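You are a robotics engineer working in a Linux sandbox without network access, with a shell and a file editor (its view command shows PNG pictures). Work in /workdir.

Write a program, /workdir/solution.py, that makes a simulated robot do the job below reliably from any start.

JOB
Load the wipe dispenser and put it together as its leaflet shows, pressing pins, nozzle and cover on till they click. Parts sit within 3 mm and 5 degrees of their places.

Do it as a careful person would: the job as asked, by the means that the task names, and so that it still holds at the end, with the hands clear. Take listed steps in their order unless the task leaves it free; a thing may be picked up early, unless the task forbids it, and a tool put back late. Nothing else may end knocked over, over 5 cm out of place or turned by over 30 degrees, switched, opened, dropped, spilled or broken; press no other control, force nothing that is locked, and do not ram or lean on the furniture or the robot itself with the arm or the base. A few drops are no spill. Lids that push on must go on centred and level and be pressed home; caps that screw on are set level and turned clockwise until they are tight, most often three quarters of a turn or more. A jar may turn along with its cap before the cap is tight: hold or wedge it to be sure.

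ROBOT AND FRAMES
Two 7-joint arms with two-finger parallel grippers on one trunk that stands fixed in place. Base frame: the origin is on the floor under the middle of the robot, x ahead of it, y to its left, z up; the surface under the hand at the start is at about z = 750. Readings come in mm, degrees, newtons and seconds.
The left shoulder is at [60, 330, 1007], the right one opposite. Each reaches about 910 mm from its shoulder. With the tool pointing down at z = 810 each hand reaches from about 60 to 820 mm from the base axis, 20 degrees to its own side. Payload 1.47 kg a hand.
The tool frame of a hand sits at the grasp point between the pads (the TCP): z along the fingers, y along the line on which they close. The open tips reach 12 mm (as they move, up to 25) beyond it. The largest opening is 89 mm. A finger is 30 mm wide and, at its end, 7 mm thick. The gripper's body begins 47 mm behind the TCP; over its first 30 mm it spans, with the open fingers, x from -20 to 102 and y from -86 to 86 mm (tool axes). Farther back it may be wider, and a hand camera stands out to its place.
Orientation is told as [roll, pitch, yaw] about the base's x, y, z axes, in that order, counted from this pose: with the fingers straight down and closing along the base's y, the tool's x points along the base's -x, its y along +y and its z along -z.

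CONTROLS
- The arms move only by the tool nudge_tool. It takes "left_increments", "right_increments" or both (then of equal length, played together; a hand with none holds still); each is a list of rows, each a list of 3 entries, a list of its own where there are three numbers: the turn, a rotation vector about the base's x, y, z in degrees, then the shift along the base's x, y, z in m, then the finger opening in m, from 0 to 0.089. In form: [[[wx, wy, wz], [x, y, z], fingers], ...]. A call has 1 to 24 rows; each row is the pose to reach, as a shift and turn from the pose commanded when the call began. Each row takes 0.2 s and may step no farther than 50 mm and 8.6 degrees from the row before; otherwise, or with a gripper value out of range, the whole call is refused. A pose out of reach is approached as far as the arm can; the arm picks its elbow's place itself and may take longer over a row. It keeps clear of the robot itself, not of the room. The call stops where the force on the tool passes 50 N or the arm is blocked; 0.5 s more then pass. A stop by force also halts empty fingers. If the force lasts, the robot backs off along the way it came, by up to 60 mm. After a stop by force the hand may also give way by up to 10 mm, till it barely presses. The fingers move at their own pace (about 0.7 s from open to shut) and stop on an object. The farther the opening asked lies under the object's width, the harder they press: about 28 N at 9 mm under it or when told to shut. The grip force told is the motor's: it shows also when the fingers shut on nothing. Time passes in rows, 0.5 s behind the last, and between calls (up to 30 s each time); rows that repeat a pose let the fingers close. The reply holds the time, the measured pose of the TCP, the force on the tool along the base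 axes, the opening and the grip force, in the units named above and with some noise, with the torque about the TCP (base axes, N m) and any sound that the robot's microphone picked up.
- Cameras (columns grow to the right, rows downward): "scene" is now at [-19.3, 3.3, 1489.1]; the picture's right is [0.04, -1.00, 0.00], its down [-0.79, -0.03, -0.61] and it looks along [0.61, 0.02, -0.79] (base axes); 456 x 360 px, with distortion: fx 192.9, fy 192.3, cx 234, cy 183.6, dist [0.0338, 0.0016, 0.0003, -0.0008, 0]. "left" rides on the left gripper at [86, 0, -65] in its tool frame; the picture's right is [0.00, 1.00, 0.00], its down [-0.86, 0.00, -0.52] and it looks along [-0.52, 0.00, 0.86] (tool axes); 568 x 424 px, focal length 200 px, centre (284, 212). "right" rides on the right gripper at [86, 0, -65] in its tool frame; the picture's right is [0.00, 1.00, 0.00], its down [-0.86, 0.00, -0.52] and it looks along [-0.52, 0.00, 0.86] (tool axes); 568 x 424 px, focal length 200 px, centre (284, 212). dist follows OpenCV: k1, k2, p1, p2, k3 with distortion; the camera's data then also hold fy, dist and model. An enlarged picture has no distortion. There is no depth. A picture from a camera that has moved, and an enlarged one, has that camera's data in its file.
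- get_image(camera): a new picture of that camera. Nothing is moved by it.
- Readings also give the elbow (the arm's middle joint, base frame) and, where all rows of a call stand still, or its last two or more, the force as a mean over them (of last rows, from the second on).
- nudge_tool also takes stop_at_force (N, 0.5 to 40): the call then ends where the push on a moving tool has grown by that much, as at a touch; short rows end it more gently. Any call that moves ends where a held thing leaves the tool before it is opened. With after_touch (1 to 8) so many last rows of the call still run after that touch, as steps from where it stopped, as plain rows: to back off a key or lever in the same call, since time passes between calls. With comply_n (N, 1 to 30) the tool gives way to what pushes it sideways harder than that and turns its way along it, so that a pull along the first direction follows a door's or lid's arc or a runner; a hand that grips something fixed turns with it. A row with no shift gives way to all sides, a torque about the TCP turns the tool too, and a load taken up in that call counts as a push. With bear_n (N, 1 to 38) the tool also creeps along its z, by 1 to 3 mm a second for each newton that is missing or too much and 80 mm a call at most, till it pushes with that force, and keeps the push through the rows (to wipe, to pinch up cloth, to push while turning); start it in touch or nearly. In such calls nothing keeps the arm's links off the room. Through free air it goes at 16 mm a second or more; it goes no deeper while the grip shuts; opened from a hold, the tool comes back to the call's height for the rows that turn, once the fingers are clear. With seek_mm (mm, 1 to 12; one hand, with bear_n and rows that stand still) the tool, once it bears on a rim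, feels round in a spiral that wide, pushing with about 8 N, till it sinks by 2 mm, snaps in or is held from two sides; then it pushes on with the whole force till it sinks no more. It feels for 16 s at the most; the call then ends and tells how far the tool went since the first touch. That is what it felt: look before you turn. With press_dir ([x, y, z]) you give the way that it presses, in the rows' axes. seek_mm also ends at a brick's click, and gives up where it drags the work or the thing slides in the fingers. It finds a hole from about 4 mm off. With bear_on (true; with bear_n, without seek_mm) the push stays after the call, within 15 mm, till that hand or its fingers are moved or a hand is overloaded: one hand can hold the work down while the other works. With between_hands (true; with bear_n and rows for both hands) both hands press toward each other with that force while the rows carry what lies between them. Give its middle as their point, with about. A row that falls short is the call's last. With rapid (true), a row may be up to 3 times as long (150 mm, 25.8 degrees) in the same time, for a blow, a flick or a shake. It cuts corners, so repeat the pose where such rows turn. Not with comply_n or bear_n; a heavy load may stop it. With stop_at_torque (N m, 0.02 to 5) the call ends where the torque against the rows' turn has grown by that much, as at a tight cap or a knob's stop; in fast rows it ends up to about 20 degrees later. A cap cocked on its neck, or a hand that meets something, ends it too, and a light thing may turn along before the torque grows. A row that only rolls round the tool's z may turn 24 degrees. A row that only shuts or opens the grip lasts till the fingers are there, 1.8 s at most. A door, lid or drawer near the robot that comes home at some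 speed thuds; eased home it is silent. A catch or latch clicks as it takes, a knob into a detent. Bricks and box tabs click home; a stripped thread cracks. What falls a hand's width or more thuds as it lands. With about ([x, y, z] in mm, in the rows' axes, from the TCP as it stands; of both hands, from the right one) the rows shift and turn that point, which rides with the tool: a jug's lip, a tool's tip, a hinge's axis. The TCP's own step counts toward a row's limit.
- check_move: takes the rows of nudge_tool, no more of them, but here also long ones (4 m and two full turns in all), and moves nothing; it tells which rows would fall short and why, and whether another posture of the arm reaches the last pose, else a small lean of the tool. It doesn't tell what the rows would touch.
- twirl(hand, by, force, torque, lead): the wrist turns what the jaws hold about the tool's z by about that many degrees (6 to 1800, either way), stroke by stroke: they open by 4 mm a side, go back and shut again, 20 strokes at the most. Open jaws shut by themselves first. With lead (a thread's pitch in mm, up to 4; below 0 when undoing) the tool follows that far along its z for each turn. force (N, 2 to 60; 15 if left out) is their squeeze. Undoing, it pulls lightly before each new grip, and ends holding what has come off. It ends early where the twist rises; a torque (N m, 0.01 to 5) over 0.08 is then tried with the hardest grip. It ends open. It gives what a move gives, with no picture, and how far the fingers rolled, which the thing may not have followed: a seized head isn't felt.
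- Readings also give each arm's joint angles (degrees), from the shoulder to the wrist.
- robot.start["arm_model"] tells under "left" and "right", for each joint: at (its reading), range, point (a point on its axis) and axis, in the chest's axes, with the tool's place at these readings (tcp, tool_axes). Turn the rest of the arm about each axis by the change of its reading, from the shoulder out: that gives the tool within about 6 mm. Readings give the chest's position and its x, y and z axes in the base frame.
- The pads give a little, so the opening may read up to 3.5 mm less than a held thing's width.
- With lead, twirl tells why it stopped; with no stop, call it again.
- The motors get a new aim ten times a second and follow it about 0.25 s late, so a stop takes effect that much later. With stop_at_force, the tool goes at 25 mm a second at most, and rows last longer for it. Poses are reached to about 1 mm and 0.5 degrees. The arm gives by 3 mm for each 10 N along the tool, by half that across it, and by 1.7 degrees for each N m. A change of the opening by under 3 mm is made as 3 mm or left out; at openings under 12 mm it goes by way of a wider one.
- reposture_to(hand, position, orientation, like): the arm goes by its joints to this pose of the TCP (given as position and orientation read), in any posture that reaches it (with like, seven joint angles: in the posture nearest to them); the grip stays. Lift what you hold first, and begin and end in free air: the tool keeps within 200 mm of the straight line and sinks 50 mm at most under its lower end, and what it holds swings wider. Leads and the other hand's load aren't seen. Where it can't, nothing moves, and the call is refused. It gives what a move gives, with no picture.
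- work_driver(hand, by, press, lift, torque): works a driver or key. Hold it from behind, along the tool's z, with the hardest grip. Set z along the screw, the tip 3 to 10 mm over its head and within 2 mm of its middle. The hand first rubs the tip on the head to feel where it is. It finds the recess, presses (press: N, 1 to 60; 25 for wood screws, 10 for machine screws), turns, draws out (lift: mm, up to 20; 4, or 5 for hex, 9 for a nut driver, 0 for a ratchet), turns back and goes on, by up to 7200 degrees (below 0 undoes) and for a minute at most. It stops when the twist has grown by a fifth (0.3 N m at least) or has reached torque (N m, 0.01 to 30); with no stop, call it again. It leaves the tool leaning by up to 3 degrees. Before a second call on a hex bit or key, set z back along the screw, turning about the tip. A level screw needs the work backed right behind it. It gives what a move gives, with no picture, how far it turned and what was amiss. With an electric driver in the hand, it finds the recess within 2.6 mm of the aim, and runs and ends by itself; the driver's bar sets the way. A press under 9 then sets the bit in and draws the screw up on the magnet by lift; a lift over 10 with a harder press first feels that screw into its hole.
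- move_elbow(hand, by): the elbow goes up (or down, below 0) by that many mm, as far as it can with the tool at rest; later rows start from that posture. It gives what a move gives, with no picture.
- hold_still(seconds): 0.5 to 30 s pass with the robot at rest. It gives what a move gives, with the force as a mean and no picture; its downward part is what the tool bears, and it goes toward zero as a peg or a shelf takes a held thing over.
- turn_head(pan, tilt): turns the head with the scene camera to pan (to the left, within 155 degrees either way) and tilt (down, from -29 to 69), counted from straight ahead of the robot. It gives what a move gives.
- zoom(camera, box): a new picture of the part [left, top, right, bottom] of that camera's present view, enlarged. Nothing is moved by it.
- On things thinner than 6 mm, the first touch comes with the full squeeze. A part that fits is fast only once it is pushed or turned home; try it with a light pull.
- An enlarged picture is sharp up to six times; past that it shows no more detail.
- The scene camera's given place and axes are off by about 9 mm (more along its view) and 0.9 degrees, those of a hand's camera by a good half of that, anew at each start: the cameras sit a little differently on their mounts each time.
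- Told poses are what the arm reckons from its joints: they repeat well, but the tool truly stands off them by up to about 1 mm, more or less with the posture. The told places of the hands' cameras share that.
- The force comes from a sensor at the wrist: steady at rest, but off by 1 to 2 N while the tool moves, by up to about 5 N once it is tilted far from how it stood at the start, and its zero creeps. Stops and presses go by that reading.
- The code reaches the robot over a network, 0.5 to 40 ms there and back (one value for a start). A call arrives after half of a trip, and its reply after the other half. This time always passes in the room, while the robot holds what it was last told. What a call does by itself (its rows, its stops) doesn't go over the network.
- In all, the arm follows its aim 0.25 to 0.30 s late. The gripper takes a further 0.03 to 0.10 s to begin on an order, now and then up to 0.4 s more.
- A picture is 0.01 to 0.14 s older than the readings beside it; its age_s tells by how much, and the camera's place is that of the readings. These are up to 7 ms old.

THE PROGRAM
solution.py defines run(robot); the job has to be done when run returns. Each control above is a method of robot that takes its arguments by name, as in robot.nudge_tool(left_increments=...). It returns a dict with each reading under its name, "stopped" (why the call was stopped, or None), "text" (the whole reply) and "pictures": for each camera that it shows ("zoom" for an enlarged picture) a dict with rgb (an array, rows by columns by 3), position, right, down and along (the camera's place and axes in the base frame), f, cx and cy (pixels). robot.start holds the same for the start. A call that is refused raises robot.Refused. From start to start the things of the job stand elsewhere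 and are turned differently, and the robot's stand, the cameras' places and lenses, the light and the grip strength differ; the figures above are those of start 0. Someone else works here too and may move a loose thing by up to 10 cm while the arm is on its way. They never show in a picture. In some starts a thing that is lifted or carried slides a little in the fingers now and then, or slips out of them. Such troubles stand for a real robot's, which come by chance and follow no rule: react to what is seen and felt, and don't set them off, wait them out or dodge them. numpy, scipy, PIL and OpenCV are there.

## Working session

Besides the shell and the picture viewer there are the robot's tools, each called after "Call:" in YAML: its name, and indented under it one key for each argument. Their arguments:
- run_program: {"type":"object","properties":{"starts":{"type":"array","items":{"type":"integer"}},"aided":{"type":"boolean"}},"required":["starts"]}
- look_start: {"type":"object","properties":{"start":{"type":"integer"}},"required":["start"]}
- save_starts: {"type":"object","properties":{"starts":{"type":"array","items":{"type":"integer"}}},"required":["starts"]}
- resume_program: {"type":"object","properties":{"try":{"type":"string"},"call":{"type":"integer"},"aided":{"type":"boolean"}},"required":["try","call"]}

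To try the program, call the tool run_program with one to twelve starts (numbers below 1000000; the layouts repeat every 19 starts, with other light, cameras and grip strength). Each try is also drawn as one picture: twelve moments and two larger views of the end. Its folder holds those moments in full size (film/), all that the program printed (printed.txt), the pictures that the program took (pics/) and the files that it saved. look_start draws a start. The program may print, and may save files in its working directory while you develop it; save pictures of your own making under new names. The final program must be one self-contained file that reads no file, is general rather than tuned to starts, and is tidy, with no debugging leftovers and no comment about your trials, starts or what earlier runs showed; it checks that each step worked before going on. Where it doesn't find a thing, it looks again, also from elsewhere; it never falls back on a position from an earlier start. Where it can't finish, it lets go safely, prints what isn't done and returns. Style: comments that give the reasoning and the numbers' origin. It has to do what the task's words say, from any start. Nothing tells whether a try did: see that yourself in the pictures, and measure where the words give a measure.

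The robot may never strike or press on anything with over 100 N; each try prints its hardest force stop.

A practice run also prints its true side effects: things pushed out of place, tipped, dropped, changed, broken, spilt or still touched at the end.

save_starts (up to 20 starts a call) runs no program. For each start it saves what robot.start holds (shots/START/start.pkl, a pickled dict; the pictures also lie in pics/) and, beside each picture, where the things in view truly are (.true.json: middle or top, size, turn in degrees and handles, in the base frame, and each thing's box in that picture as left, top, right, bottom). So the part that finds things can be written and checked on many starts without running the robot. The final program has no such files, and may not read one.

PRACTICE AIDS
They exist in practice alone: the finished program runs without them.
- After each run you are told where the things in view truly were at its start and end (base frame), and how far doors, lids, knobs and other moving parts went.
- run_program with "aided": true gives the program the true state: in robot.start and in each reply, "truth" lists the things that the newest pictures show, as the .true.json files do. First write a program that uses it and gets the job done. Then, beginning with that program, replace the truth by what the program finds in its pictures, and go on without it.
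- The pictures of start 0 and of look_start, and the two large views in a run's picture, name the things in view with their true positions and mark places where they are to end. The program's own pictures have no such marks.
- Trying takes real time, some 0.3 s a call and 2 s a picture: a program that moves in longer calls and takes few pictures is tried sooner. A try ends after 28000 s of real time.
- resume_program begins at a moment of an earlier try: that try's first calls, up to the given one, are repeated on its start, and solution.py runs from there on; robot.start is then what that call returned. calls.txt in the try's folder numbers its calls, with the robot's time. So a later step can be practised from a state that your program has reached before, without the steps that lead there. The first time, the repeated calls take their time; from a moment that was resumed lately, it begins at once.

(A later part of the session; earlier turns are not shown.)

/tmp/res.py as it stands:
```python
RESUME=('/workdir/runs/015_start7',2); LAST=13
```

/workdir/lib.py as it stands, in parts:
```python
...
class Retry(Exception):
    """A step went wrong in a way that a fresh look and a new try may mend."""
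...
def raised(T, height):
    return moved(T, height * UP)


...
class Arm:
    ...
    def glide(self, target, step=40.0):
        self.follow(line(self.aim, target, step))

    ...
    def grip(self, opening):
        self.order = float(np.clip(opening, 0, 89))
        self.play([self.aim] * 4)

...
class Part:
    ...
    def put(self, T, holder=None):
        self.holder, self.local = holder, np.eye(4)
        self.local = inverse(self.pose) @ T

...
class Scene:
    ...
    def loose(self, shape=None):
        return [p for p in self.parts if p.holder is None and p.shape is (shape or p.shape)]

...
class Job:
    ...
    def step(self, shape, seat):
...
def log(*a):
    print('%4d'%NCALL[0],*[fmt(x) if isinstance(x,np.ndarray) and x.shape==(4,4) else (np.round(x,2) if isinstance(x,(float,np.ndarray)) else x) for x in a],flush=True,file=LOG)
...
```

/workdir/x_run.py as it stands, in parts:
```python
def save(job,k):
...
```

```bash
cd /workdir && cat src/h_eyes.py src/i_job.py x_run.py dev_head.py res.sh lg.sh build.py vw.py
```

```text
# ---------------------------------------------------------------- looking around

def around(shape, T, margin):
    """The corners of a box round the shape, `margin` mm wider on each side."""
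    return apply(T, shape.middle + np.array(list(itertools.product((-1, 1), repeat=3))) * (shape.size / 2 + margin))


class Eyes:
    """Takes the hand cameras where they are needed, and keeps the scene up to date."""

    def __init__(self, scene):
        self.scene, self.case, self.active = scene, None, None

    def park(self, arm):
        """Takes a hand up and back, out of the other's way."""
        side = np.sign(arm.chain.shoulder[1])
        self.scene.travel(arm, pose((350, side * 350, 1040), yaw=side * 60) @ DOWN)

    def go(self, arm, T):
        """Only one hand is out at a time."""
        if self.active not in (None, arm):
            self.park(self.active)
        self.active = arm
        self.scene.travel(arm, T)

    def view(self, arm, point, distance, yaws, tilts=(12, -5, 28, -22, 40)):
        """Aims the camera at a point, from the first free one of these sides. False if none is."""
        side = np.sign(arm.chain.shoulder[1])
        for tilt, yaw in itertools.product(tilts, yaws):
            T = view_pose(point, distance, side * yaw, tilt)
            if self.scene.room_at(arm, T) > 10:
                self.go(arm, T)
                return True
        return False

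    def fit_case(self, shot, T, turns=(0,)):
        """Fits the case in a shot of a camera that may sit up to 18 mm off along its view."""
        sight = shot.camera[:3, 3] - apply(T, CASE.middle)
        best = (T, 0.0)
        for turn, depth in itertools.product(turns, (0, -6, 6, -12, 12, -18, 18)):
            guess = moved(T, depth * sight / norm(sight), turn * UP)
            best = max(best, fit(CASE, guess, [shot], (30, 30, 30, 1, 1, 8), shift=22, reach=4),
                       key=lambda result: result[1])
            if best[1] > 0.9:
                break
        mark(shot, CASE, *best)  #DEV
        return best

    def find_case(self):
        """Looks for the empty case from high above, and takes the board to lie under it."""
        arm = self.scene.arms[0]
        for x, y, yaw in ((480, 30, 25), (560, 100, 90), (480, -100, 150)):
            below = pose((x, y, TABLE_TOP + BOARD_THICKNESS), yaw=-90)
            if not self.view(arm, below[:3, 3], 470, (yaw, yaw + 20)):
                continue
            for at, yaw in spots(arm.look(), CASE, below, [], 140):
                T = pose((*at[:2], below[2, 3]), yaw=yaw)
                T, share = self.fit_case(arm.look(around(CASE, T, 35)), T, (0, -10, 10))
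                if share > 0.7:
                    self.case = Part(CASE, T)
                    self.scene.parts.append(self.case)
                    return self.set_board(pose((*T[:2, 3], below[2, 3]), yaw=heading(T[:3, 0])))
        raise Retry('the case is not to be seen')

    def set_board(self, case):
        """The case looks the same from both ends; the board's y axis points away from the robot."""
        self.case.put(case if case[0, 1] > 0 else case @ pose(yaw=180))
        self.scene.board = self.case.pose @ inverse(CASE_ON_BOARD)

    def calibrate(self, arm):
        """The cameras sit some millimetres off their told places, more than the fits allow.
        Six slanting views of the case from all round show by how much."""
        views = []
        for k, (yaw, tilts) in enumerate(((25, (-25, -12, 35)), (70, (-22, 35, -10)), (110, (25, 12, -10)),
                                          (150, (-22, 40, 28)), (195, (40, 28, -10)), (235, (-22, 35, 12)))):
            if self.view(arm, self.case.middle, 240, (yaw,), tilts):
                shot = arm.look(around(CASE, self.case.pose, 22))
                T, share = self.fit_case(shot, self.case.pose)
                if share > 0.7:
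                    views.append((shot, T))
        if len(views) >= 4:
            case, scatter = calibrate(arm, views)
            log('calibrated', arm.side, len(views), case, scatter, inverse(MOUNT) @ arm.mount)  #DEV
            if scatter < 0.5:
                return case
        arm.mount = MOUNT
        raise Retry(f'the {arm.side} camera does not see the case clearly')

    def prepare(self):
        for arm in self.scene.arms:
            self.park(arm)
        self.find_case()
        cases = [self.calibrate(arm) for arm in self.scene.arms]
        self.set_board(moved(cases[0], *np.divide(offset(*cases), 2)))

    def survey(self, wanted):
        """Finds the loose parts anew: `wanted` lists their shapes. Looks on till all are found."""
        scene = self.scene
        scene.parts = [p for p in scene.parts if p.holder is not None or p is self.case]
        places = [(200, -20, 370, 25), (-200, -20, 370, 25), (0, -110, 300, 90), (0, 130, 300, 200),
                  *[(x, y, 270, 120) for x in (310, 130, -130, -310) for y in (-110, 90)]]
        if self.active is scene.arms[0]:
            places[:2] = places[1::-1]
        for x, y, distance, yaw in places:
            missing = [s for s in dict.fromkeys(wanted) if len(scene.loose(s)) < wanted.count(s)]
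            if not missing:
                break
            point = apply(scene.board, (x, y, 0))
            arm = min(scene.arms, key=lambda a: norm(a.chain.shoulder - point))
            if self.view(arm, point, distance, (yaw, yaw + 20, yaw + 50, yaw + 80)):
                shot = arm.look(point + 0.6 * distance * grid((-1, 1), (-1, 1)).reshape(-1, 3))
                for shape in sorted(missing, key=lambda s: (s is PLATE, -s.span)):
                    self.search(arm, shot, shape, wanted.count(shape))

    def search(self, arm, shot, shape, count):
        """Adds the parts of a shape that the shot shows to the scene, up to `count` in all."""
        scene = self.scene
        for at, yaw in spots(shot, shape, scene.board, [(p.shape, p.pose) for p in scene.parts], 40):
            if len(scene.loose(shape)) >= count:
                break
            T, share = locate(scene, shape, shot, at, yaw, scene.things())
            mark(shot, shape, T, share)  #DEV
            if 0.55 < share < 0.9:  # an enlarged picture settles the doubt
                close = arm.look(around(shape, T, 15))
                T, share = locate(scene, shape, close, at, heading(T[:3, 0]), scene.things())
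                mark(close, shape, T, share)  #DEV
            if share > 0.6 and gap(apply(T, [shape.middle]), scene.things(), 5) > 2:
                scene.parts.append(Part(shape, T))
                log('found', shape.name, T, share)  #DEV
# ---------------------------------------------------------------- the job

class Job:
    def __init__(self, robot):
        self.arms = [Arm(robot, side) for side in ('left', 'right')]
        self.scene = Scene(self.arms)
        self.eyes, self.planner = Eyes(self.scene), Planner(self.scene)
        self.lid = None

    @property
    def case(self):
        return self.eyes.case

    def others(self, *but):
        return [(p.shape, p.pose) for p in self.scene.parts if p not in but]

    def track(self, arm):
        """Measures anew where the case stands: by its rim or, once that is on, by the lid."""
        top = self.lid or self.case
        shot = arm.look(around(top.shape, top.pose, 8))
        seat = inverse(self.case.pose) @ top.pose
        level = pose((*self.case.pose[:2, 3], self.scene.board[2, 3]), yaw=heading(self.case.pose[:3, 0]))
        T, share = fit(top.shape, level @ seat, [shot], (5, 5, 1.5, 0.3, 0.3, 3), self.others(top, self.case), shift=5)
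        mark(shot, top.shape, T, share)  #DEV
        log('track', T @ inverse(seat), share)  #DEV
        if share > 0.55:
            self.case.put(T @ inverse(seat))
        return share > 0.55

    def pick(self, shape, goal):
        scene, planner = self.scene, self.planner
        part, arm, grasp, T = planner.choose(scene.loose(shape), goal)
        for _ in range(3):
            log('pick', shape.name, arm.side, T @ DOWN, grasp.width, grasp.wide, grasp.final)  #DEV
            arm.order = grasp.wide
            self.eyes.go(arm, T @ pose((0, 0, -HOVER)))
            others = scene.things([part])
            far = arm.look(around(shape, part.pose, 14))
            slack = LEVEL if shape is not WINDOW else (10, 10, 0.5, 2, 2, 3)
            if angle(part.pose[:3, 2], UP) % 90 > 3 and abs(part.pose[2, 2]) > 0.1 and shape is not WINDOW:
                slack = TIPPED
            P, share = fit(shape, part.pose, [far], slack, others, shift=8)
            mark(far, shape, P, share)  #DEV
            log('far', P, share)  #DEV
            if share < 0.3:
                raise Retry(f'the {shape.name} is not where it was')
            part.put(P)
            before = (arm, T)
            part, arm, grasp, T = planner.choose([part], goal, [arm])
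            if norm(offset(before[1], T)[1]) < 20:
                break
        arm.order = grasp.wide
        self.eyes.go(arm, T @ pose((0, 0, -28)))
        near = arm.look(around(shape, part.pose, 6))
        P, share = fit(shape, part.pose, [near, far], np.maximum(slack, (0, 0, 1.5, 0, 0, 0)), others, reach=2)
        mark(near, shape, P, share)  #DEV
        log('near', P, share)  #DEV
        if share < 0.3:
            raise Retry(f'the {shape.name} is not where it was')
        T = P @ inverse(part.pose) @ T
        part.put(P)
        arm.align(T @ pose((0, 0, -20)), 1.0)
        if arm.feel(20 * T[:3, 2], 3, 4.0):
            log('touch at pick', offset(arm.tool, T)[0])  #DEV
            if norm(offset(arm.tool, T)[0]) > 3:
                arm.glide(arm.aim @ pose((0, 0, -40)))
                raise Retry(f'the fingers met something beside the {shape.name}')
        arm.grip(grasp.shut)
        log('gripped', arm.opening, arm.squeeze, offset(arm.tool, T)[0])  #DEV
        if not grasp.width - 5 < arm.opening < grasp.width + 3:
            arm.grip(grasp.wide)
            arm.glide(raised(arm.aim, 40))
            raise Retry(f'the fingers missed the {shape.name}')
        part.holder, part.local, arm.held = arm, inverse(grasp.tool), part
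        arm.glide(raised(arm.aim, 40), 10)
        return arm, grasp

    def in_hand(self, arm):
        """Measures how the part lies between the fingers."""
        part = arm.held
        shot = arm.look(around(part.shape, part.pose, 6))
        shape = part.shape
        if shape in (PAD, NOZZLE):
            shape = shape.squashed(part.local[1, :3], arm.opening / shape.size[1])
        T, share = fit(shape, part.pose, [shot], (1.5, 1, 1.5, 1, 3, 1), shift=3, axes=arm.tool[:3, :3])
        mark(shot, part.shape, T, share)  #DEV
        log('in hand', inverse(arm.tool) @ T @ inverse(part.local), 'shift', offset(part.pose, T)[0], share)  #DEV
        if share > 0.5:
            part.put(T, arm)

    def release(self, arm, width):
        part = arm.held
        part.put(part.pose)
        arm.held = None
        arm.grip(max(width + 8, 14))
        arm.glide(raised(arm.aim, 70), 15)
        return part

    def insert(self, arm, grasp, seat):
        part, shape = arm.held, arm.held.shape
        short = SHORT.get(shape, 0)
        put = self.planner.to_put(arm, part, inverse(part.local), grasp.width, raised(self.case.pose @ seat, short))
        if not put:
            return False
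        seat = raised(inverse(self.case.pose) @ put[1] @ part.local, -short)
        top = CASE_TOP if self.lid is None else LID_TOP if shape is PIN else COLLAR_TOP + 9 * (shape is COVER)
        clear = top + 4 - seat[2, 3]

        def target(height):
            return self.case.pose @ raised(seat, height) @ inverse(part.local)

        T = target(clear + 30)
        self.eyes.go(arm, moved(T, -T[:3, 0] * (40, 40, 0)))
        self.in_hand(arm)
        self.track(arm)
        arm.glide(target(clear + 6))
        if shape in (WINDOW, PIN, NOZZLE, COVER):
            self.in_hand(arm)
            self.track(arm)
        arm.align(target(clear), 0.35 if shape in (WINDOW, PIN) else 0.8)
        log('aligned', offset(arm.tool, target(clear))[0])  #DEV
        touched = arm.feel(-(clear - short + 3.5 * (shape is not PIN)) * UP, 2)
        log('lowered', shape.name, touched, offset(target(0), arm.tool)[0], arm.force)  #DEV
        self.release(arm, grasp.width)
        part.put(self.case.pose @ seat, self.case)
        if shape is LID:
            self.lid = part
        self.track(arm)
        shot = arm.look(around(shape, part.pose, 8))
        T, share = fit(shape, raised(part.pose, short), [shot], (3, 3, 6, 3, 3, 3), self.others(part), shift=4)
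        mark(shot, shape, T, share)  #DEV
        log('check', inverse(self.case.pose) @ T, share, 'seat', seat)  #DEV
        if short:
            self.press(arm, part)
        return True

    def press(self, arm, part):
        top = apply(part.pose, (0, 0, part.shape.size[2] + SHORT[part.shape] + 8))
        poses = [pose(top, yaw=yaw) @ DOWN @ pose((0, 0, -tip_reach(0))) for yaw in range(0, 360, 20)]
        for arm in sorted(self.arms, key=lambda a: a is not arm):
            found = self.planner.best(arm, poses, (0,), [part])
            if found:
                break
        else:
            raise Retry(f'the {part.shape.name} cannot be reached')
        T = found[1]
        arm.order = 0
        self.eyes.go(arm, raised(T, 10))
        arm.align(T, 0.8)
        zero = arm.force
        home = T[2, 3] - SHORT[part.shape] - 8
        arm.feel(-(SHORT[part.shape] + 11) * UP, 2)
        log('touch over home', arm.tool[2, 3] - home)  #DEV
        outward = (T[:3, 3] - arm.chain.shoulder) * (1, 1, 0)
        outward /= norm(outward)
        for _ in range(30):
            force = arm.force - zero
            log('press', arm.tool[2, 3] - home, force, offset(T, arm.tool)[0][:2], arm.text[-200:] if 'lick' in arm.text else '')  #DEV
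            if force[2] > 38:
                break
            arm.play([moved(arm.aim, (*(force[:2] / 8), -1.5))] * 3)
        arm.glide(raised(T, 40))
        arm.grip(30)

    def step(self, shape, seat):
        for _ in range(3):
            goal = raised(self.case.pose @ seat, SHORT.get(shape, 0))
            arm, grasp = self.pick(shape, goal)
            if grasp.final and self.insert(arm, grasp, seat):
                return
            T = self.planner.stopover(arm, arm.held, grasp.width, goal)
            self.eyes.go(arm, raised(T, 25))
            arm.feel(-25 * UP, 3)
            part = self.release(arm, grasp.width)
            rest = pose(pitch=90, yaw=heading(part.pose[:3, 2])) if shape is PIN else pose(yaw=heading(part.pose[:3, 0]))
            part.put(self.scene.settle(shape, moved(rest, part.middle - apply(rest, shape.middle)), -UP))
            log('staged', part.pose)  #DEV
def save(job,k):
    robot=job.arms[0].robot
    for a in job.arms: a.robot=None
    class P(pickle.Pickler):
        def persistent_id(s,o): return o.name if isinstance(o,Shape) else None
    st=dict(arms=[dict(mount=a.mount,aim=a.aim,order=a.order) for a in job.arms],board=job.scene.board,
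        parts=[(p.shape.name,p.local,p.holder is not None) for p in job.scene.parts],active=job.eyes.active and job.eyes.active.side,k=k,ncall=NCALL[0],start={x:v for x,v in START[0].items() if x!='truth'} if k==0 else None)
    pickle.dump(st,open('state%02d.pkl'%k,'wb'))
    for a in job.arms: a.robot=robot
    log('STATE',k)
START=[None]
def restore(robot,path,k):
    st=pickle.load(open(f'{path}/state{k:02d}.pkl','rb')); first=pickle.load(open(f'{path}/state00.pkl','rb'))['start']
    class R: start=first
    job=Job(R); now=robot.hold_still(seconds=0.5); START[0]=first
    SH={v.name:v for v in globals().values() if isinstance(v,Shape)}
    for a,d in zip(job.arms,st['arms']): a.robot=robot; a.note(now); a.__dict__.update(d)
    job.scene.board=st['board']
    for n,T,inside in st['parts']:
        p=Part(SH[n],T); job.scene.parts.append(p)
        if n=='case': job.eyes.case=p
        if inside: p.holder=job.eyes.case
        if inside and n=='lid': job.lid=p
    job.eyes.active={a.side:a for a in job.arms}.get(st['active']); NCALL[0]=st['ncall']+1
    return job
RESUME=None; LAST=13
def run(robot):
    try:
        if RESUME: job=restore(robot,*RESUME); k0=RESUME[1]
        else:
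            START[0]=robot.start; job=Job(robot); k0=0
            job.eyes.prepare()
            job.eyes.survey([s for s,_ in STEPS if s is not WINDOW])
            job.scene.parts+=[Part(WINDOW,job.scene.board@W) for W in WINDOWS_ON_BOARD]
        for k,(shape,seat) in list(enumerate(STEPS))[k0:LAST]:
            save(job,k); job.step(shape,seat)
        for a in job.arms: job.eyes.park(a)
    except Exception: traceback.print_exc(file=LOG); print('CRASH')
    log('real',time.time()-T0); dump()
import pickle, time, sys, traceback
SHOTS=[]; TRUTH={}; T0=time.time(); VERBOSE=True
def fmt(T): return '[%s | %s]'%(' '.join('%.1f'%v for v in T[:3,3]),' '.join('%.1f'%v for v in Rotation.from_matrix(T[:3,:3]).as_euler('xyz',degrees=True)))
NCALL=[0]; LOG=open('log.txt','w') if __name__!='lib' else sys.stdout
def log(*a):
    print('%4d'%NCALL[0],*[fmt(x) if isinstance(x,np.ndarray) and x.shape==(4,4) else (np.round(x,2) if isinstance(x,(float,np.ndarray)) else x) for x in a],flush=True,file=LOG)
def trace(arm,n,opt):
    NCALL[0]+=1
    if VERBOSE or arm.stopped:
        extra=[l for l in arm.text.split('\n') if 'sound' in l.lower() or 'heard' in l.lower() or 'click' in l.lower()]
        log('     .',arm.side[0],n,opt or '',arm.tool@DOWN,'F',arm.force,'w',arm.opening,arm.squeeze,'q',arm.joints.round().astype(int).tolist(),(arm.stopped or '')[:110],*extra)
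def keep(shot,reply):
    NCALL[0]+=1
    p=reply['pictures']['zoom']
    shot.n=len(SHOTS)
    SHOTS.append(dict(jpg=cv2.imencode('.png',p['rgb'])[1],f=p['f'],cx=p['cx'],cy=p['cy'],side=shot.arm.side,tool=shot.tool,opening=shot.arm.opening,mount=shot.arm.mount,truth=reply.get('truth'),call=NCALL[0],marks=[],screens=[(s.name,T) for s,T in shot.screens]))
    if reply.get('truth'): TRUTH['last']=reply['truth']
def mark(shot,shape,T,q=None):
    if hasattr(shot,'n'): SHOTS[shot.n]['marks'].append((shape.name,T,q)); SHOTS[shot.n]['mount']=shot.arm.mount
def dump(extra=None): pickle.dump(dict(shots=SHOTS,extra=extra),open('shots.pkl','wb'))
#!/bin/bash
# res.sh RUN K [LAST] [extra.py] : build for resuming at state K; prints the call number
d=$(ls -d /workdir/runs/$1* | tail -1); cd /workdir
[ -f $d/state00.pkl ] || cp $(ls /workdir/runs/*_${d##*_}/state00.pkl | tail -1) $d/
echo "RESUME=('$d',$2); LAST=${3:-13}" > /tmp/res.py; python3 build.py dev x_run.py /tmp/res.py $4 >/dev/null
python3 -c "import pickle;print('$d',pickle.load(open('$d/state%02d.pkl'%$2,'rb'))['ncall'])"
#!/bin/bash
# lg.sh RUN [from to] : log without the move trace
f=$(ls -d /workdir/runs/$1*/log.txt | tail -1)
if [ -n "$2" ]; then awk -v a=$2 -v b=${3:-99999} '$1+0>=a && $1+0<=b || $1+0==0' $f | cut -c1-${W:-170}; else grep -v '     \. ' $f | cut -c1-${W:-150}; fi
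import sys,glob
mode=sys.argv[1] if len(sys.argv)>1 else 'dev'
src='\n\n'.join(open(f).read().strip('\n')+'\n' for f in sorted(glob.glob('src/*.py')))
if mode=='final':
    out=''.join(l for l in src.splitlines(True) if '#DEV' not in l)
else:
    out=src+'\n\n'+open('dev_head.py').read()
    for f in sys.argv[2:]: out+='\n\n'+open(f).read()
open('solution.py' if mode!='lib' else 'lib.py','w').write(out)
print(len(out.splitlines()),'lines')
import sys,pickle,glob,importlib
from lib import *
import lib
from pk import sheet
SH={v.name:v for v in vars(lib).values() if isinstance(v,Shape)}
class FA: pass
def loadrun(run):
    d=sorted(glob.glob(f'/workdir/runs/{run}*/shots.pkl'))[-1]
    return pickle.load(open(d,'rb'))
def mkshot(p,mount=None):
    a=FA(); a.tool=p['tool']; a.mount=p['mount'] if mount is None else mount; a.side=p['side']
    rgb=cv2.imdecode(p['jpg'],1)
    scr=[(fingers(round(p['opening'])) if n=='fingers' else SH[n],T) for n,T in p['screens']]
    s=Shot(dict(rgb=rgb,f=p['f'],cx=p['cx'],cy=p['cy']),a,scr); s.raw=rgb; s.p=p
    return s
def draw(shot,items,others=(),label=''):
    im=(255*(shot.raw/255)**0.75).astype(np.uint8).copy()
    for sh,T in items:
        e=Edges(shot,sh,T,others)
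        if len(e.uv)==0: continue
        g,st=e.search(0.9); good=(np.abs(g)<np.maximum(0.5*e.scale,1))&(st>EDGE_MIN)
        for (u,v),g in zip(e.uv,good): cv2.circle(im,(int(u*16-8),int(v*16-8)),14,(0,255,0) if g else (255,0,0),-1,cv2.LINE_AA,4)
    cv2.putText(im,label,(3,18),0,0.6,(255,255,0),2)
    return im
if __name__=='__main__':
    D=loadrun(sys.argv[1])['shots']; sel=sys.argv[2]
    if sel.startswith('c'):
        a,b=map(int,sel[1:].split(':')); idx=[i for i,p in enumerate(D) if a<=p['call']<=b]
    else: idx=eval(f'list(range(len(D)))[{sel}]') if ':' in sel else eval(f'[{sel}]')
    ims=[]
    for i in idx:
        p=D[i]; s=mkshot(p); last={}
        for n,T,q in p['marks']: last[(n,tuple((T[:3,3]/15).round()))]=(n,T,q)
        ims.append(draw(s,[(SH[n],T) for n,T,q in last.values()],label='%d c%d %s %s'%(i,p['call'],p['side'][0],' '.join('%.2f'%q for _,_,q in last.values() if q is not None))))
    cols=int(sys.argv[3]) if len(sys.argv)>3 else 4
    sheet(ims,cols=min(cols,len(ims)),scale=float(sys.argv[4]) if len(sys.argv)>4 else 0.7)
```

```bash
cd /workdir && ./lg.sh 017 150 200 | tail -30; ./res.sh 017 4; ls runs
```

```text
 158 check [0.5 0.1 53.4 | -0.2 -0.0 -179.7] 0.92 seat [-0.0 -0.0 54.0 | 0.0 0.0 180.0]
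 158 STATE 4
 158 pick side window left [453.7 336.1 834.7 | 0.0 -10.0 -179.8] 4 20 True
 159      . l 0 reposture [471.1 335.9 933.4 | 0.0 -10.1 -180.0] F [-0.1 -0.2  0.3] w 32.4 0.0 q [3, -1, -4, 122, 0, 69, -1] 
 160      . l 3  [471.1 335.9 933.4 | 0.0 -10.1 -180.0] F [ 0.05 -0.29  0.16] w 20.5 0.1 q [3, -1, -4, 122, 0, 69, -1] 
 161 far [454.3 335.1 761.7 | -0.2 0.0 -0.2] 0.99
 162      . l 4  [458.4 335.6 862.0 | 0.0 -10.1 -180.0] F [ 0.47 -0.35 -0.53] w 20.5 0.1 q [3, 2, -4, 131, 0, 57, -1] 
 163 near [454.3 335.2 761.7 | -0.1 -0.0 -0.2] 1.0
 164      . l 3  [457.4 335.3 854.4 | 0.0 -10.1 -180.0] F [ 0.01 -0.2  -0.15] w 20.5 0.2 q [3, 3, -4, 132, 0, 55, -1] 
 165      . l 7 {'stop_at_force': 4.0} [453.6 335.4 835.0 | 0.0 -10.1 -180.0] F [ 0.  -0.2 -0.2] w 20.5 0.1 q [3, 5, -4, 134, 0, 52, -1] 
 166      . l 4  [453.6 335.4 835.1 | 0.0 -10.1 179.5] F [ 0.11 -0.14 -0.02] w 3.9 25.3 q [3, 5, -4, 134, 0, 52, -1] 
 166 gripped 3.9 25.3 [-0.03 -0.07 -0.34]
 167      . l 6  [453.5 335.2 875.5 | 0.0 -10.0 179.5] F [-0.04  0.1   0.12] w 0.0 20.3 q [3, 0, -4, 131, 0, 59, -1] stopped in row 6 (left hand): the held thing left the
Traceback (most recent call last):
  File "solution.py", line 1500, in run
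    save(job,k); job.step(shape,seat)
                 ~~~~~~~~^^^^^^^^^^^^
  File "solution.py", line 1431, in step
    arm, grasp = self.pick(shape, goal)
                 ~~~~~~~~~^^^^^^^^^^^^^
  File "solution.py", line 1338, in pick
    arm.glide(raised(arm.aim, 40), 10)
    ~~~~~~~~~^^^^^^^^^^^^^^^^^^^^^^^^^
  File "solution.py", line 660, in glide
    self.follow(line(self.aim, target, step))
    ~~~~~~~~~~~^^^^^^^^^^^^^^^^^^^^^^^^^^^^^^
  File "solution.py", line 649, in follow
    raise Retry(f'the {self.side} arm was stopped: {self.stopped}')
<run_path>.Retry: the left arm was stopped: stopped in row 6 (left hand): the held thing left the tool; the commanded pose is now the measured one
 167 real 83.07
/workdir/runs/017_start7 158
002_start1
003_start0
004_start0
005_start0
006_start0
007_start0
008_start0
009_start0
011_start2
012_start2
013_start11
013_start12
013_start14
013_start17
013_start18
013_start5
013_start8
013_start9
014_start3
015_start7
016_start7
017_start7
```

```bash
cd /workdir && python3 - <<'E'
s=open('x_run.py').read()
s=s.replace("""            save(job,k); job.step(shape,seat)
""","""            save(job,k)
            for attempt in range(3):
                before={p:p.pose for p in job.scene.loose()}
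                try: job.step(shape,seat); break
                except Retry as e:
                    log('RETRY',e)
                    for a in job.arms:
                        if a.held and a.opening<2: a.held.put(before[a.held]); a.held=None; a.grip(30); a.glide(raised(a.aim,40))
                        elif a.held: raise
            else: raise Retry('gave up')
""")
open('x_run.py','w').write(s)
E
./res.sh 017 4 7
```

```text
/workdir/runs/017_start7 158
```

Call:
resume_program:
  try: "017_start7"
  call: 158

```text
start 7: the program ran to its end; ended at 321 s after 73 calls; force stops 0; side effects: none; picture: runs/018_start7/film.png
truly, at the start (base frame, mm): moisture pad middle [560.0, 225.0, 775.0], turned -90.0 degrees; wipe refill middle [478.0, 178.0, 770.0], turned 102.0 degrees; wipe refill middle [340.0, 296.0, 770.0], turned 66.0 degrees; weight plate middle [353.0, 41.0, 769.0], turned -132.0 degrees; side window middle [455.0, 376.0, 792.0], turned 0.0 degrees; side window middle [455.0, 336.0, 792.0], turned 0.0 degrees; dispenser lid middle [550.0, -215.0, 773.0], turned -90.0 degrees; corner pin middle [463.0, -372.0, 770.0], turned 60.0 degrees; corner pin middle [335.0, -268.0, 770.0], turned -142.0 degrees; corner pin middle [375.0, -89.0, 770.0], turned 131.0 degrees; corner pin middle [315.0, -227.0, 770.0], turned 102.0 degrees; nozzle middle [390.0, -168.0, 770.0], turned 45.0 degrees; nozzle cover middle [404.0, -372.0, 775.0], turned -7.0 degrees; dispenser case middle [500.0, 10.0, 798.0], turned -90.0 degrees; dispenser parts board middle [455.0, 10.0, 764.0], turned -90.0 degrees; dispenser leaflet middle [721.0, 50.0, 883.0], turned -90.0 degrees
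truly, at the end (base frame, mm): wipe refill middle [501.0, 9.0, 792.0], turned 90.0 degrees; wipe refill middle [500.0, 9.0, 808.0], turned 90.0 degrees; weight plate middle [500.0, 9.0, 823.0], turned -90.0 degrees; side window middle [463.0, 10.0, 804.0], turned 90.0 degrees; dispenser lid middle [500.0, 10.0, 839.0], turned -90.0 degrees; corner pin middle [465.0, -373.0, 770.0], turned -29.0 degrees; corner pin middle [336.0, -269.0, 770.0], turned -53.0 degrees; corner pin middle [373.0, -90.0, 770.0], turned -139.0 degrees; corner pin middle [312.0, -227.0, 770.0], turned -168.0 degrees; nozzle middle [390.0, -168.0, 770.0], turned 45.0 degrees; nozzle cover middle [404.0, -372.0, 775.0], turned -7.0 degrees; dispenser case middle [500.0, 10.0, 798.0], turned -90.0 degrees
truly, parts that move: navy bottle lid turns from 0 (shut) to 150 (open) degrees: -0 at the start, -0 to -0 on the way, -0 at the end
```

```bash
cd /workdir && ./lg.sh 018 | tail -60; python3 build.py lib >/dev/null; OMP_NUM_THREADS=1 python3 vw.py 018 4: 5 0.6
```

```text
 159 STATE 4
 159 pick side window left [453.7 336.1 834.7 | 0.0 -10.0 -179.8] 4 20 True
 162 far [454.3 334.8 761.6 | -0.3 0.2 -0.1] 1.0
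 164 near [454.2 334.9 761.6 | -0.2 0.3 -0.1] 1.0
 167 gripped 3.9 25.6 [-0.12 -0.04 -0.58]
 172 in hand [-0.4 -0.1 -0.2 | 0.1 0.2 0.2] shift [-0.18 -0.09  0.25] 0.99
 173 track [499.9 10.0 761.7 | -0.0 0.0 -90.1] 1.0
 175 in hand [0.1 0.1 0.1 | 0.1 -0.1 -0.0] shift [-0.04 -0.08 -0.16] 1.0
 176 track [500.1 10.0 762.2 | -0.0 0.0 -90.1] 0.98
 177 aligned [-0.11  0.22  0.28]
 179 lowered side window True [ 0.31 -0.43 -0.18] [ 0.3 -1.1  0.1]
 182 track [500.0 10.0 761.8 | 0.0 0.0 -90.1] 0.96
 183 check [1.5 36.7 13.3 | -0.0 0.0 -0.0] 0.0 seat [-0.0 36.5 12.0 | -0.0 0.0 -0.0]
 183 STATE 5
 183 pick side window left [453.5 376.1 834.7 | 0.0 -10.0 -179.8] 4 20 True
 186 far [454.4 374.8 761.7 | -0.2 -0.1 -0.1] 1.0
 188 near [454.2 374.8 761.8 | -0.2 0.1 -0.1] 1.0
 191 gripped 3.9 25.6 [ 0.3  -0.49 -0.52]
 196 in hand [0.3 -0.1 0.2 | -0.1 -0.0 0.3] shift [ 0.04  0.19 -0.2 ] 0.98
 197 track [500.2 9.7 762.2 | 0.0 0.0 -90.1] 0.95
 199 in hand [0.2 0.0 -0.1 | 0.0 -0.1 -0.0] shift [-0.07  0.08  0.02] 1.0
 200 track [500.1 9.9 762.4 | 0.0 0.1 -90.1] 0.99
 201 aligned [-0.06 -0.11  0.36]
 203 lowered side window True [ 0.02 -0.17 -0.36] [-0.2 -0.7  0.8]
 206 track [499.8 9.7 762.3 | 0.0 0.1 -90.1] 0.99
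 207 check [-1.7 -36.1 10.5 | -0.1 0.0 -0.1] 0.0 seat [0.0 -36.5 12.0 | 0.0 0.0 0.0]
 207 STATE 6
 207 pick lid left [549.3 -217.8 801.4 | 0.1 15.0 75.4] 48 64 True
 210 far [550.3 -215.2 762.1 | -0.1 0.0 -90.1] 1.0
 212 near [550.3 -215.1 762.6 | -0.0 -0.1 -90.1] 1.0
 215 gripped 47.6 27.6 [-0.1   0.41 -0.02]
 220 in hand [-0.3 -0.3 0.2 | -0.1 0.1 0.1] shift [ 0.25  0.04 -0.26] 0.98
 221 track [500.3 10.0 762.3 | 0.0 -0.0 -90.2] 1.0
 223 aligned [ 0.16 -0.27 -0.09]
 224 lowered lid True [ 0.34 -0.02 -0.41] [ 0.  -0.7  0.1]
 227 track [500.6 9.8 762.3 | 0.0 -0.1 -90.1] 0.97
 228 check [-0.0 -0.0 66.1 | 0.0 -0.1 -0.0] 0.97 seat [-0.0 -0.0 66.0 | 0.0 0.0 0.0]
 231 real 189.85
```

View /workdir/pics/m1.png

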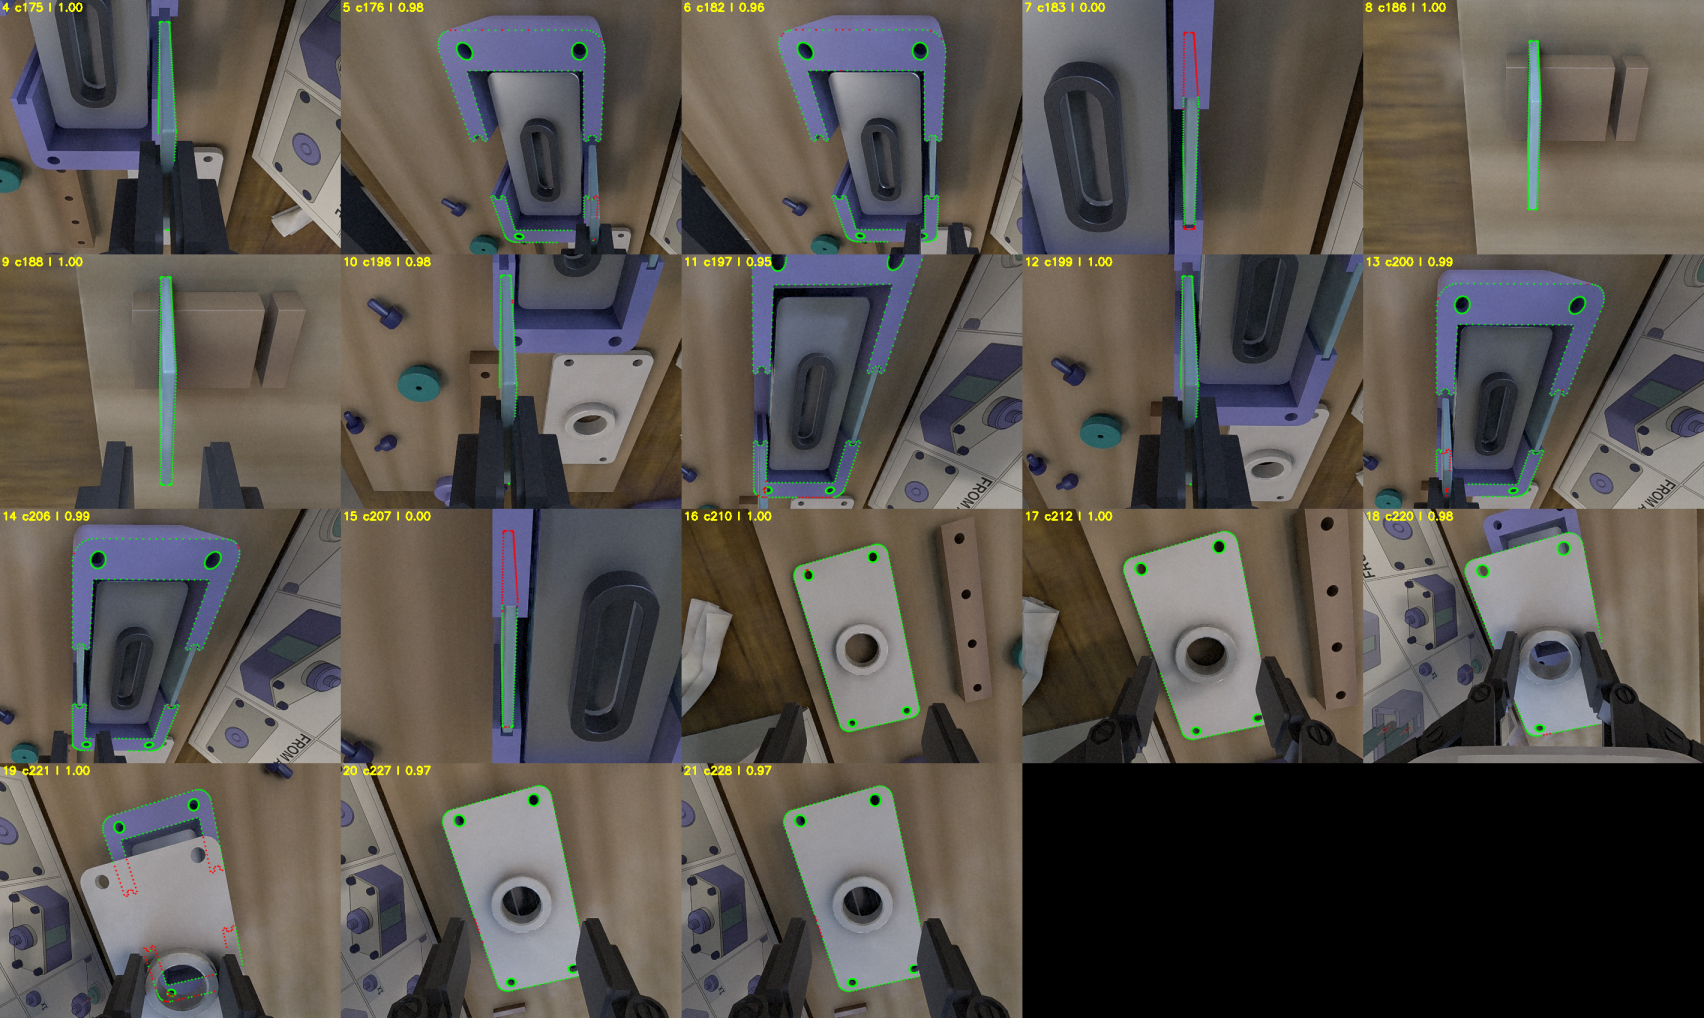

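```bash
cd /workdir && sed -i 's/^        for a in job.arms: job.eyes.park(a)$/        save(job,LAST)\n        for a in job.arms: job.eyes.park(a)/' x_run.py && ./res.sh 018 6 9
```

```text
/workdir/runs/018_start7 207
```

Call:
resume_program:
  try: "018_start7"
  call: 207

```text
start 7: the program ran to its end; ended at 466 s after 138 calls; force stops 0; side effects: none; picture: runs/019_start7/film.png
truly, at the start (base frame, mm): moisture pad middle [560.0, 225.0, 775.0], turned -90.0 degrees; wipe refill middle [478.0, 178.0, 770.0], turned 102.0 degrees; wipe refill middle [340.0, 296.0, 770.0], turned 66.0 degrees; weight plate middle [353.0, 41.0, 769.0], turned -132.0 degrees; side window middle [455.0, 376.0, 792.0], turned 0.0 degrees; side window middle [455.0, 336.0, 792.0], turned 0.0 degrees; dispenser lid middle [550.0, -215.0, 773.0], turned -90.0 degrees; corner pin middle [463.0, -372.0, 770.0], turned 60.0 degrees; corner pin middle [335.0, -268.0, 770.0], turned -142.0 degrees; corner pin middle [375.0, -89.0, 770.0], turned 131.0 degrees; corner pin middle [315.0, -227.0, 770.0], turned 102.0 degrees; nozzle middle [390.0, -168.0, 770.0], turned 45.0 degrees; nozzle cover middle [404.0, -372.0, 775.0], turned -7.0 degrees; dispenser case middle [500.0, 10.0, 798.0], turned -90.0 degrees; dispenser parts board middle [455.0, 10.0, 764.0], turned -90.0 degrees; dispenser leaflet middle [721.0, 50.0, 883.0], turned -90.0 degrees
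truly, at the end (base frame, mm): wipe refill middle [500.0, 9.0, 808.0], turned 90.0 degrees; weight plate middle [500.0, 9.0, 823.0], turned -90.0 degrees; side window middle [464.0, 10.0, 804.0], turned 90.0 degrees; side window middle [537.0, 10.0, 804.0], turned 90.0 degrees; dispenser lid middle [501.0, 10.0, 839.0], turned -90.0 degrees; corner pin middle [465.0, -373.0, 770.0], turned -29.0 degrees; corner pin middle [336.0, -269.0, 770.0], turned -53.0 degrees; corner pin middle [530.0, -65.0, 838.0], turned -59.0 degrees; corner pin middle [472.0, -65.0, 837.0], turned -80.0 degrees; nozzle middle [369.0, -243.0, 770.0], turned 3.0 degrees; nozzle cover middle [404.0, -372.0, 775.0], turned -6.0 degrees; dispenser case middle [501.0, 10.0, 798.0], turned -90.0 degrees
truly, parts that move: navy bottle lid turns from 0 (shut) to 150 (open) degrees: -0 at the start, -0 to -0 on the way, -0 at the end
```

```bash
cd /workdir && ./lg.sh 019 | tail -n +9 | cut -c1-140
```

```text
 225 lowered lid True [ 0.12  0.03 -0.1 ] [ 0.6 -0.6 -0.1]
 228 track [500.2 9.6 762.3 | 0.0 -0.1 -90.2] 0.97
 229 check [-0.0 0.0 66.1 | 0.1 -0.1 -0.0] 0.96 seat [-0.0 -0.0 66.0 | 0.0 0.0 0.0]
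 229 STATE 7
 229 pick corner pin right [388.2 -105.4 789.5 | 0.0 53.0 -48.4] 16 32 True
 234 far [364.2 -79.0 769.6 | 178.5 90.0 129.6] 1.0
 236 near [364.1 -79.0 769.5 | 179.8 89.9 130.9] 0.82
 239 gripped 16.1 28.2 [-0.6  -0.36 -0.02]
 244 in hand [-1.0 0.3 0.5 | -0.3 1.9 0.2] shift [-0.42 -0.38 -0.48] 0.98
 245 track [500.2 11.4 761.6 | 0.3 0.3 -89.8] 1.0
 247 in hand [-0.3 -0.1 0.1 | -0.1 0.4 0.1] shift [-0.08  0.03 -0.02] 1.0
 248 track [500.2 10.2 761.7 | 0.3 0.2 -89.7] 0.99
 249 aligned [ 0.21 -0.07  0.33]
 250 lowered corner pin True [-0.2   0.19 11.57] [ 0.2 -0.4  0.6]
 253 track [500.7 11.0 761.4 | 0.3 0.3 -89.7] 1.0
 254 check [75.2 29.1 74.0 | -0.1 -1.8 -148.3] 1.0 seat [75.0 29.0 62.0 | 0.0 0.0 -148.4]
 258 touch over home 13.11
 258 press 13.11 [ 0.09 -0.22  0.29] [0.56 0.24] 
 259 press 13.01 [0.01 0.25 2.08] [0.66 0.44] 
 260 press 12.51 [-0.64  0.19  4.86] [0.66 1.04] 
 261 press 12.11 [-0.8   0.44  6.07] [0.16 1.04] 
 262 press 11.61 [-1.15  0.27  7.51] [0.96 1.04] 
 263 press 11.31 [-1.36  0.06  9.22] [1.06 1.24] 
 264 press 7.71 [-1.04  0.38  7.42] [-0.14  1.54] 
 265 press 7.41 [-1.87  0.05  8.05] [0.46 1.34] 
 266 press 6.91 [-2.05 -0.01  9.08] [0.16 1.64] 
 267 press 6.61 [-2.58  0.15 10.91] [-0.24  1.84] 
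 268 press 6.41 [-2.74  0.2  12.38] [-0.24  1.84] 
 269 press 5.81 [-3.42 -0.09 14.88] [-0.04  2.24] 
 270 press 5.51 [-3.25  0.03 16.27] [-0.34  2.64] 
 271 press 5.31 [-3.3  -0.37 17.71] [-0.44  3.04] 
 272 press 5.11 [-2.71  0.1  18.99] [-0.74  2.94] 
 273 press 4.71 [-2.96 -0.05 20.36] [-0.54  2.94] 
 274 press 4.21 [-3.72 -0.49 22.5 ] [-0.44  3.24] 
 275 press 4.11 [-2.92 -0.61 23.27] [-0.54  3.24] 
 276 press 4.01 [-3.99 -1.18 26.2 ] [-0.54  3.44] 
 277 press 4.01 [-4.68 -1.81 27.96] [-0.44  3.54] 
 278 press 0.41 [-3.09 -1.58 25.12] [-1.04  1.84] 
 279 press 0.31 [-3.56 -2.81 27.48] [-1.04  1.84] 
 280 press 0.31 [-2.33 -1.61 28.25] [-1.04  1.74] 
 281 press 0.31 [-3.72 -2.41 31.18] [-1.04  1.74] 
 282 press 0.21 [-4.63 -3.01 33.23] [-1.04  1.74] 
 283 press 0.21 [-3.74 -3.11 34.26] [-1.04  1.74] 
 284 press 0.21 [-3.25 -2.21 36.55] [-1.14  1.64] 
 285 press 0.21 [-3.39 -2.53 38.  ] [-1.14  1.54] 
 286 press 0.11 [-4.93 -3.43 41.34] [-1.04  1.54] 
 288 STATE 8
 288 pick corner pin right [318.9 -246.3 790.7 | -0.0 45.0 -78.1] 16 32 True
 291 far [310.3 -213.4 769.5 | 165.2 90.0 87.3] 0.84
 293 near [310.3 -213.1 768.9 | 178.3 90.0 100.4] 0.83
 296 gripped 15.6 27.8 [-0.42  0.4  -0.49]
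 301 in hand [0.2 0.5 0.3 | 0.1 -0.3 -0.1] shift [-0.44  0.25 -0.21] 0.97
 302 track [501.5 10.4 761.8 | 0.2 -0.0 -89.6] 1.0
 304 in hand [0.1 -0.0 0.0 | 0.0 -0.3 -0.0] shift [0.02 0.07 0.02] 0.95
 305 track [501.2 12.4 761.6 | 0.0 -0.0 -89.6] 0.83
 306 aligned [ 0.02 -0.12  0.06]
 307 lowered corner pin True [ 0.07 -0.37 14.35] [ 0.4 -0.6  0.2]
 310 track [502.2 11.4 761.1 | 0.2 -0.1 -89.7] 1.0
 311 check [74.7 -29.9 75.1 | 2.3 1.0 179.0] 1.0 seat [75.0 -29.0 62.0 | 0.0 0.0 179.0]
 315 touch over home 11.4
 315 press 11.4 [-0.21 -0.16  0.31] [-0.05 -0.26] 
 316 press 9.6 [-0.13 -0.06  0.6 ] [ 0.05 -0.16] 
 317 press 9.5 [-0.2  -0.29  2.22] [ 0.05 -0.26] 
 318 press 8.3 [-0.44 -0.68  3.83] [ 0.25 -0.16] 
 319 press 6.8 [-0.63 -0.88  4.  ] [ 0.35 -0.26] 
 320 press 6.3 [-1.24 -1.37  5.66] [-0.05 -0.16] 
 321 press 5.6 [-1.77 -1.83  6.95] [ 0.25 -0.26] 
 322 press 5.1 [-1.9  -2.18  8.68] [-0.05 -0.16] 
 323 press 4.5 [-2.04 -1.65  9.81] [-0.05 -0.86] 
 324 press 4.0 [-2.54 -1.78 11.58] [-0.05 -0.96] 
 325 press 2.3 [-2.66 -1.82 11.44] [-0.25 -0.86] 
 326 press 1.3 [-2.62 -1.65 11.37] [-0.35 -1.16] 
 327 press -0.1 [-1.14 -1.57 11.  ] [-0.75 -1.26] 
 328 press -0.2 [-3.5  -2.31 13.83] [-0.65 -1.26] 
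 329 press -0.2 [-2.78 -2.6  15.23] [-0.65 -1.26] 
 330 press -0.3 [-4.39 -3.65 18.78] [-0.65 -1.26] 
 331 press -0.3 [-3.14 -2.39 19.51] [-0.75 -1.46] 
 332 press -0.4 [-4.48 -3.29 23.02] [-0.75 -1.46] 
 333 press -0.4 [-3.34 -3.36 24.29] [-0.85 -1.46] 
 334 press -0.4 [-4.43 -2.79 27.42] [-0.85 -1.46] 
 335 press -0.4 [-3.04 -2.76 28.47] [-0.85 -1.56] 
 336 press -0.5 [-4.63 -3.87 32.08] [-0.85 -1.56] 
 337 press -0.5 [-3.23 -2.51 32.67] [-0.95 -1.56] 
 338 press -0.5 [-4.76 -3.55 36.18] [-0.95 -1.56] 
 339 press -0.5 [-3.9  -3.87 37.39] [-0.95 -1.56] 
 340 press -0.6 [-5.28 -3.43 40.42] [-0.95 -1.66] 
 342 STATE 9
 345 real 392.34
```

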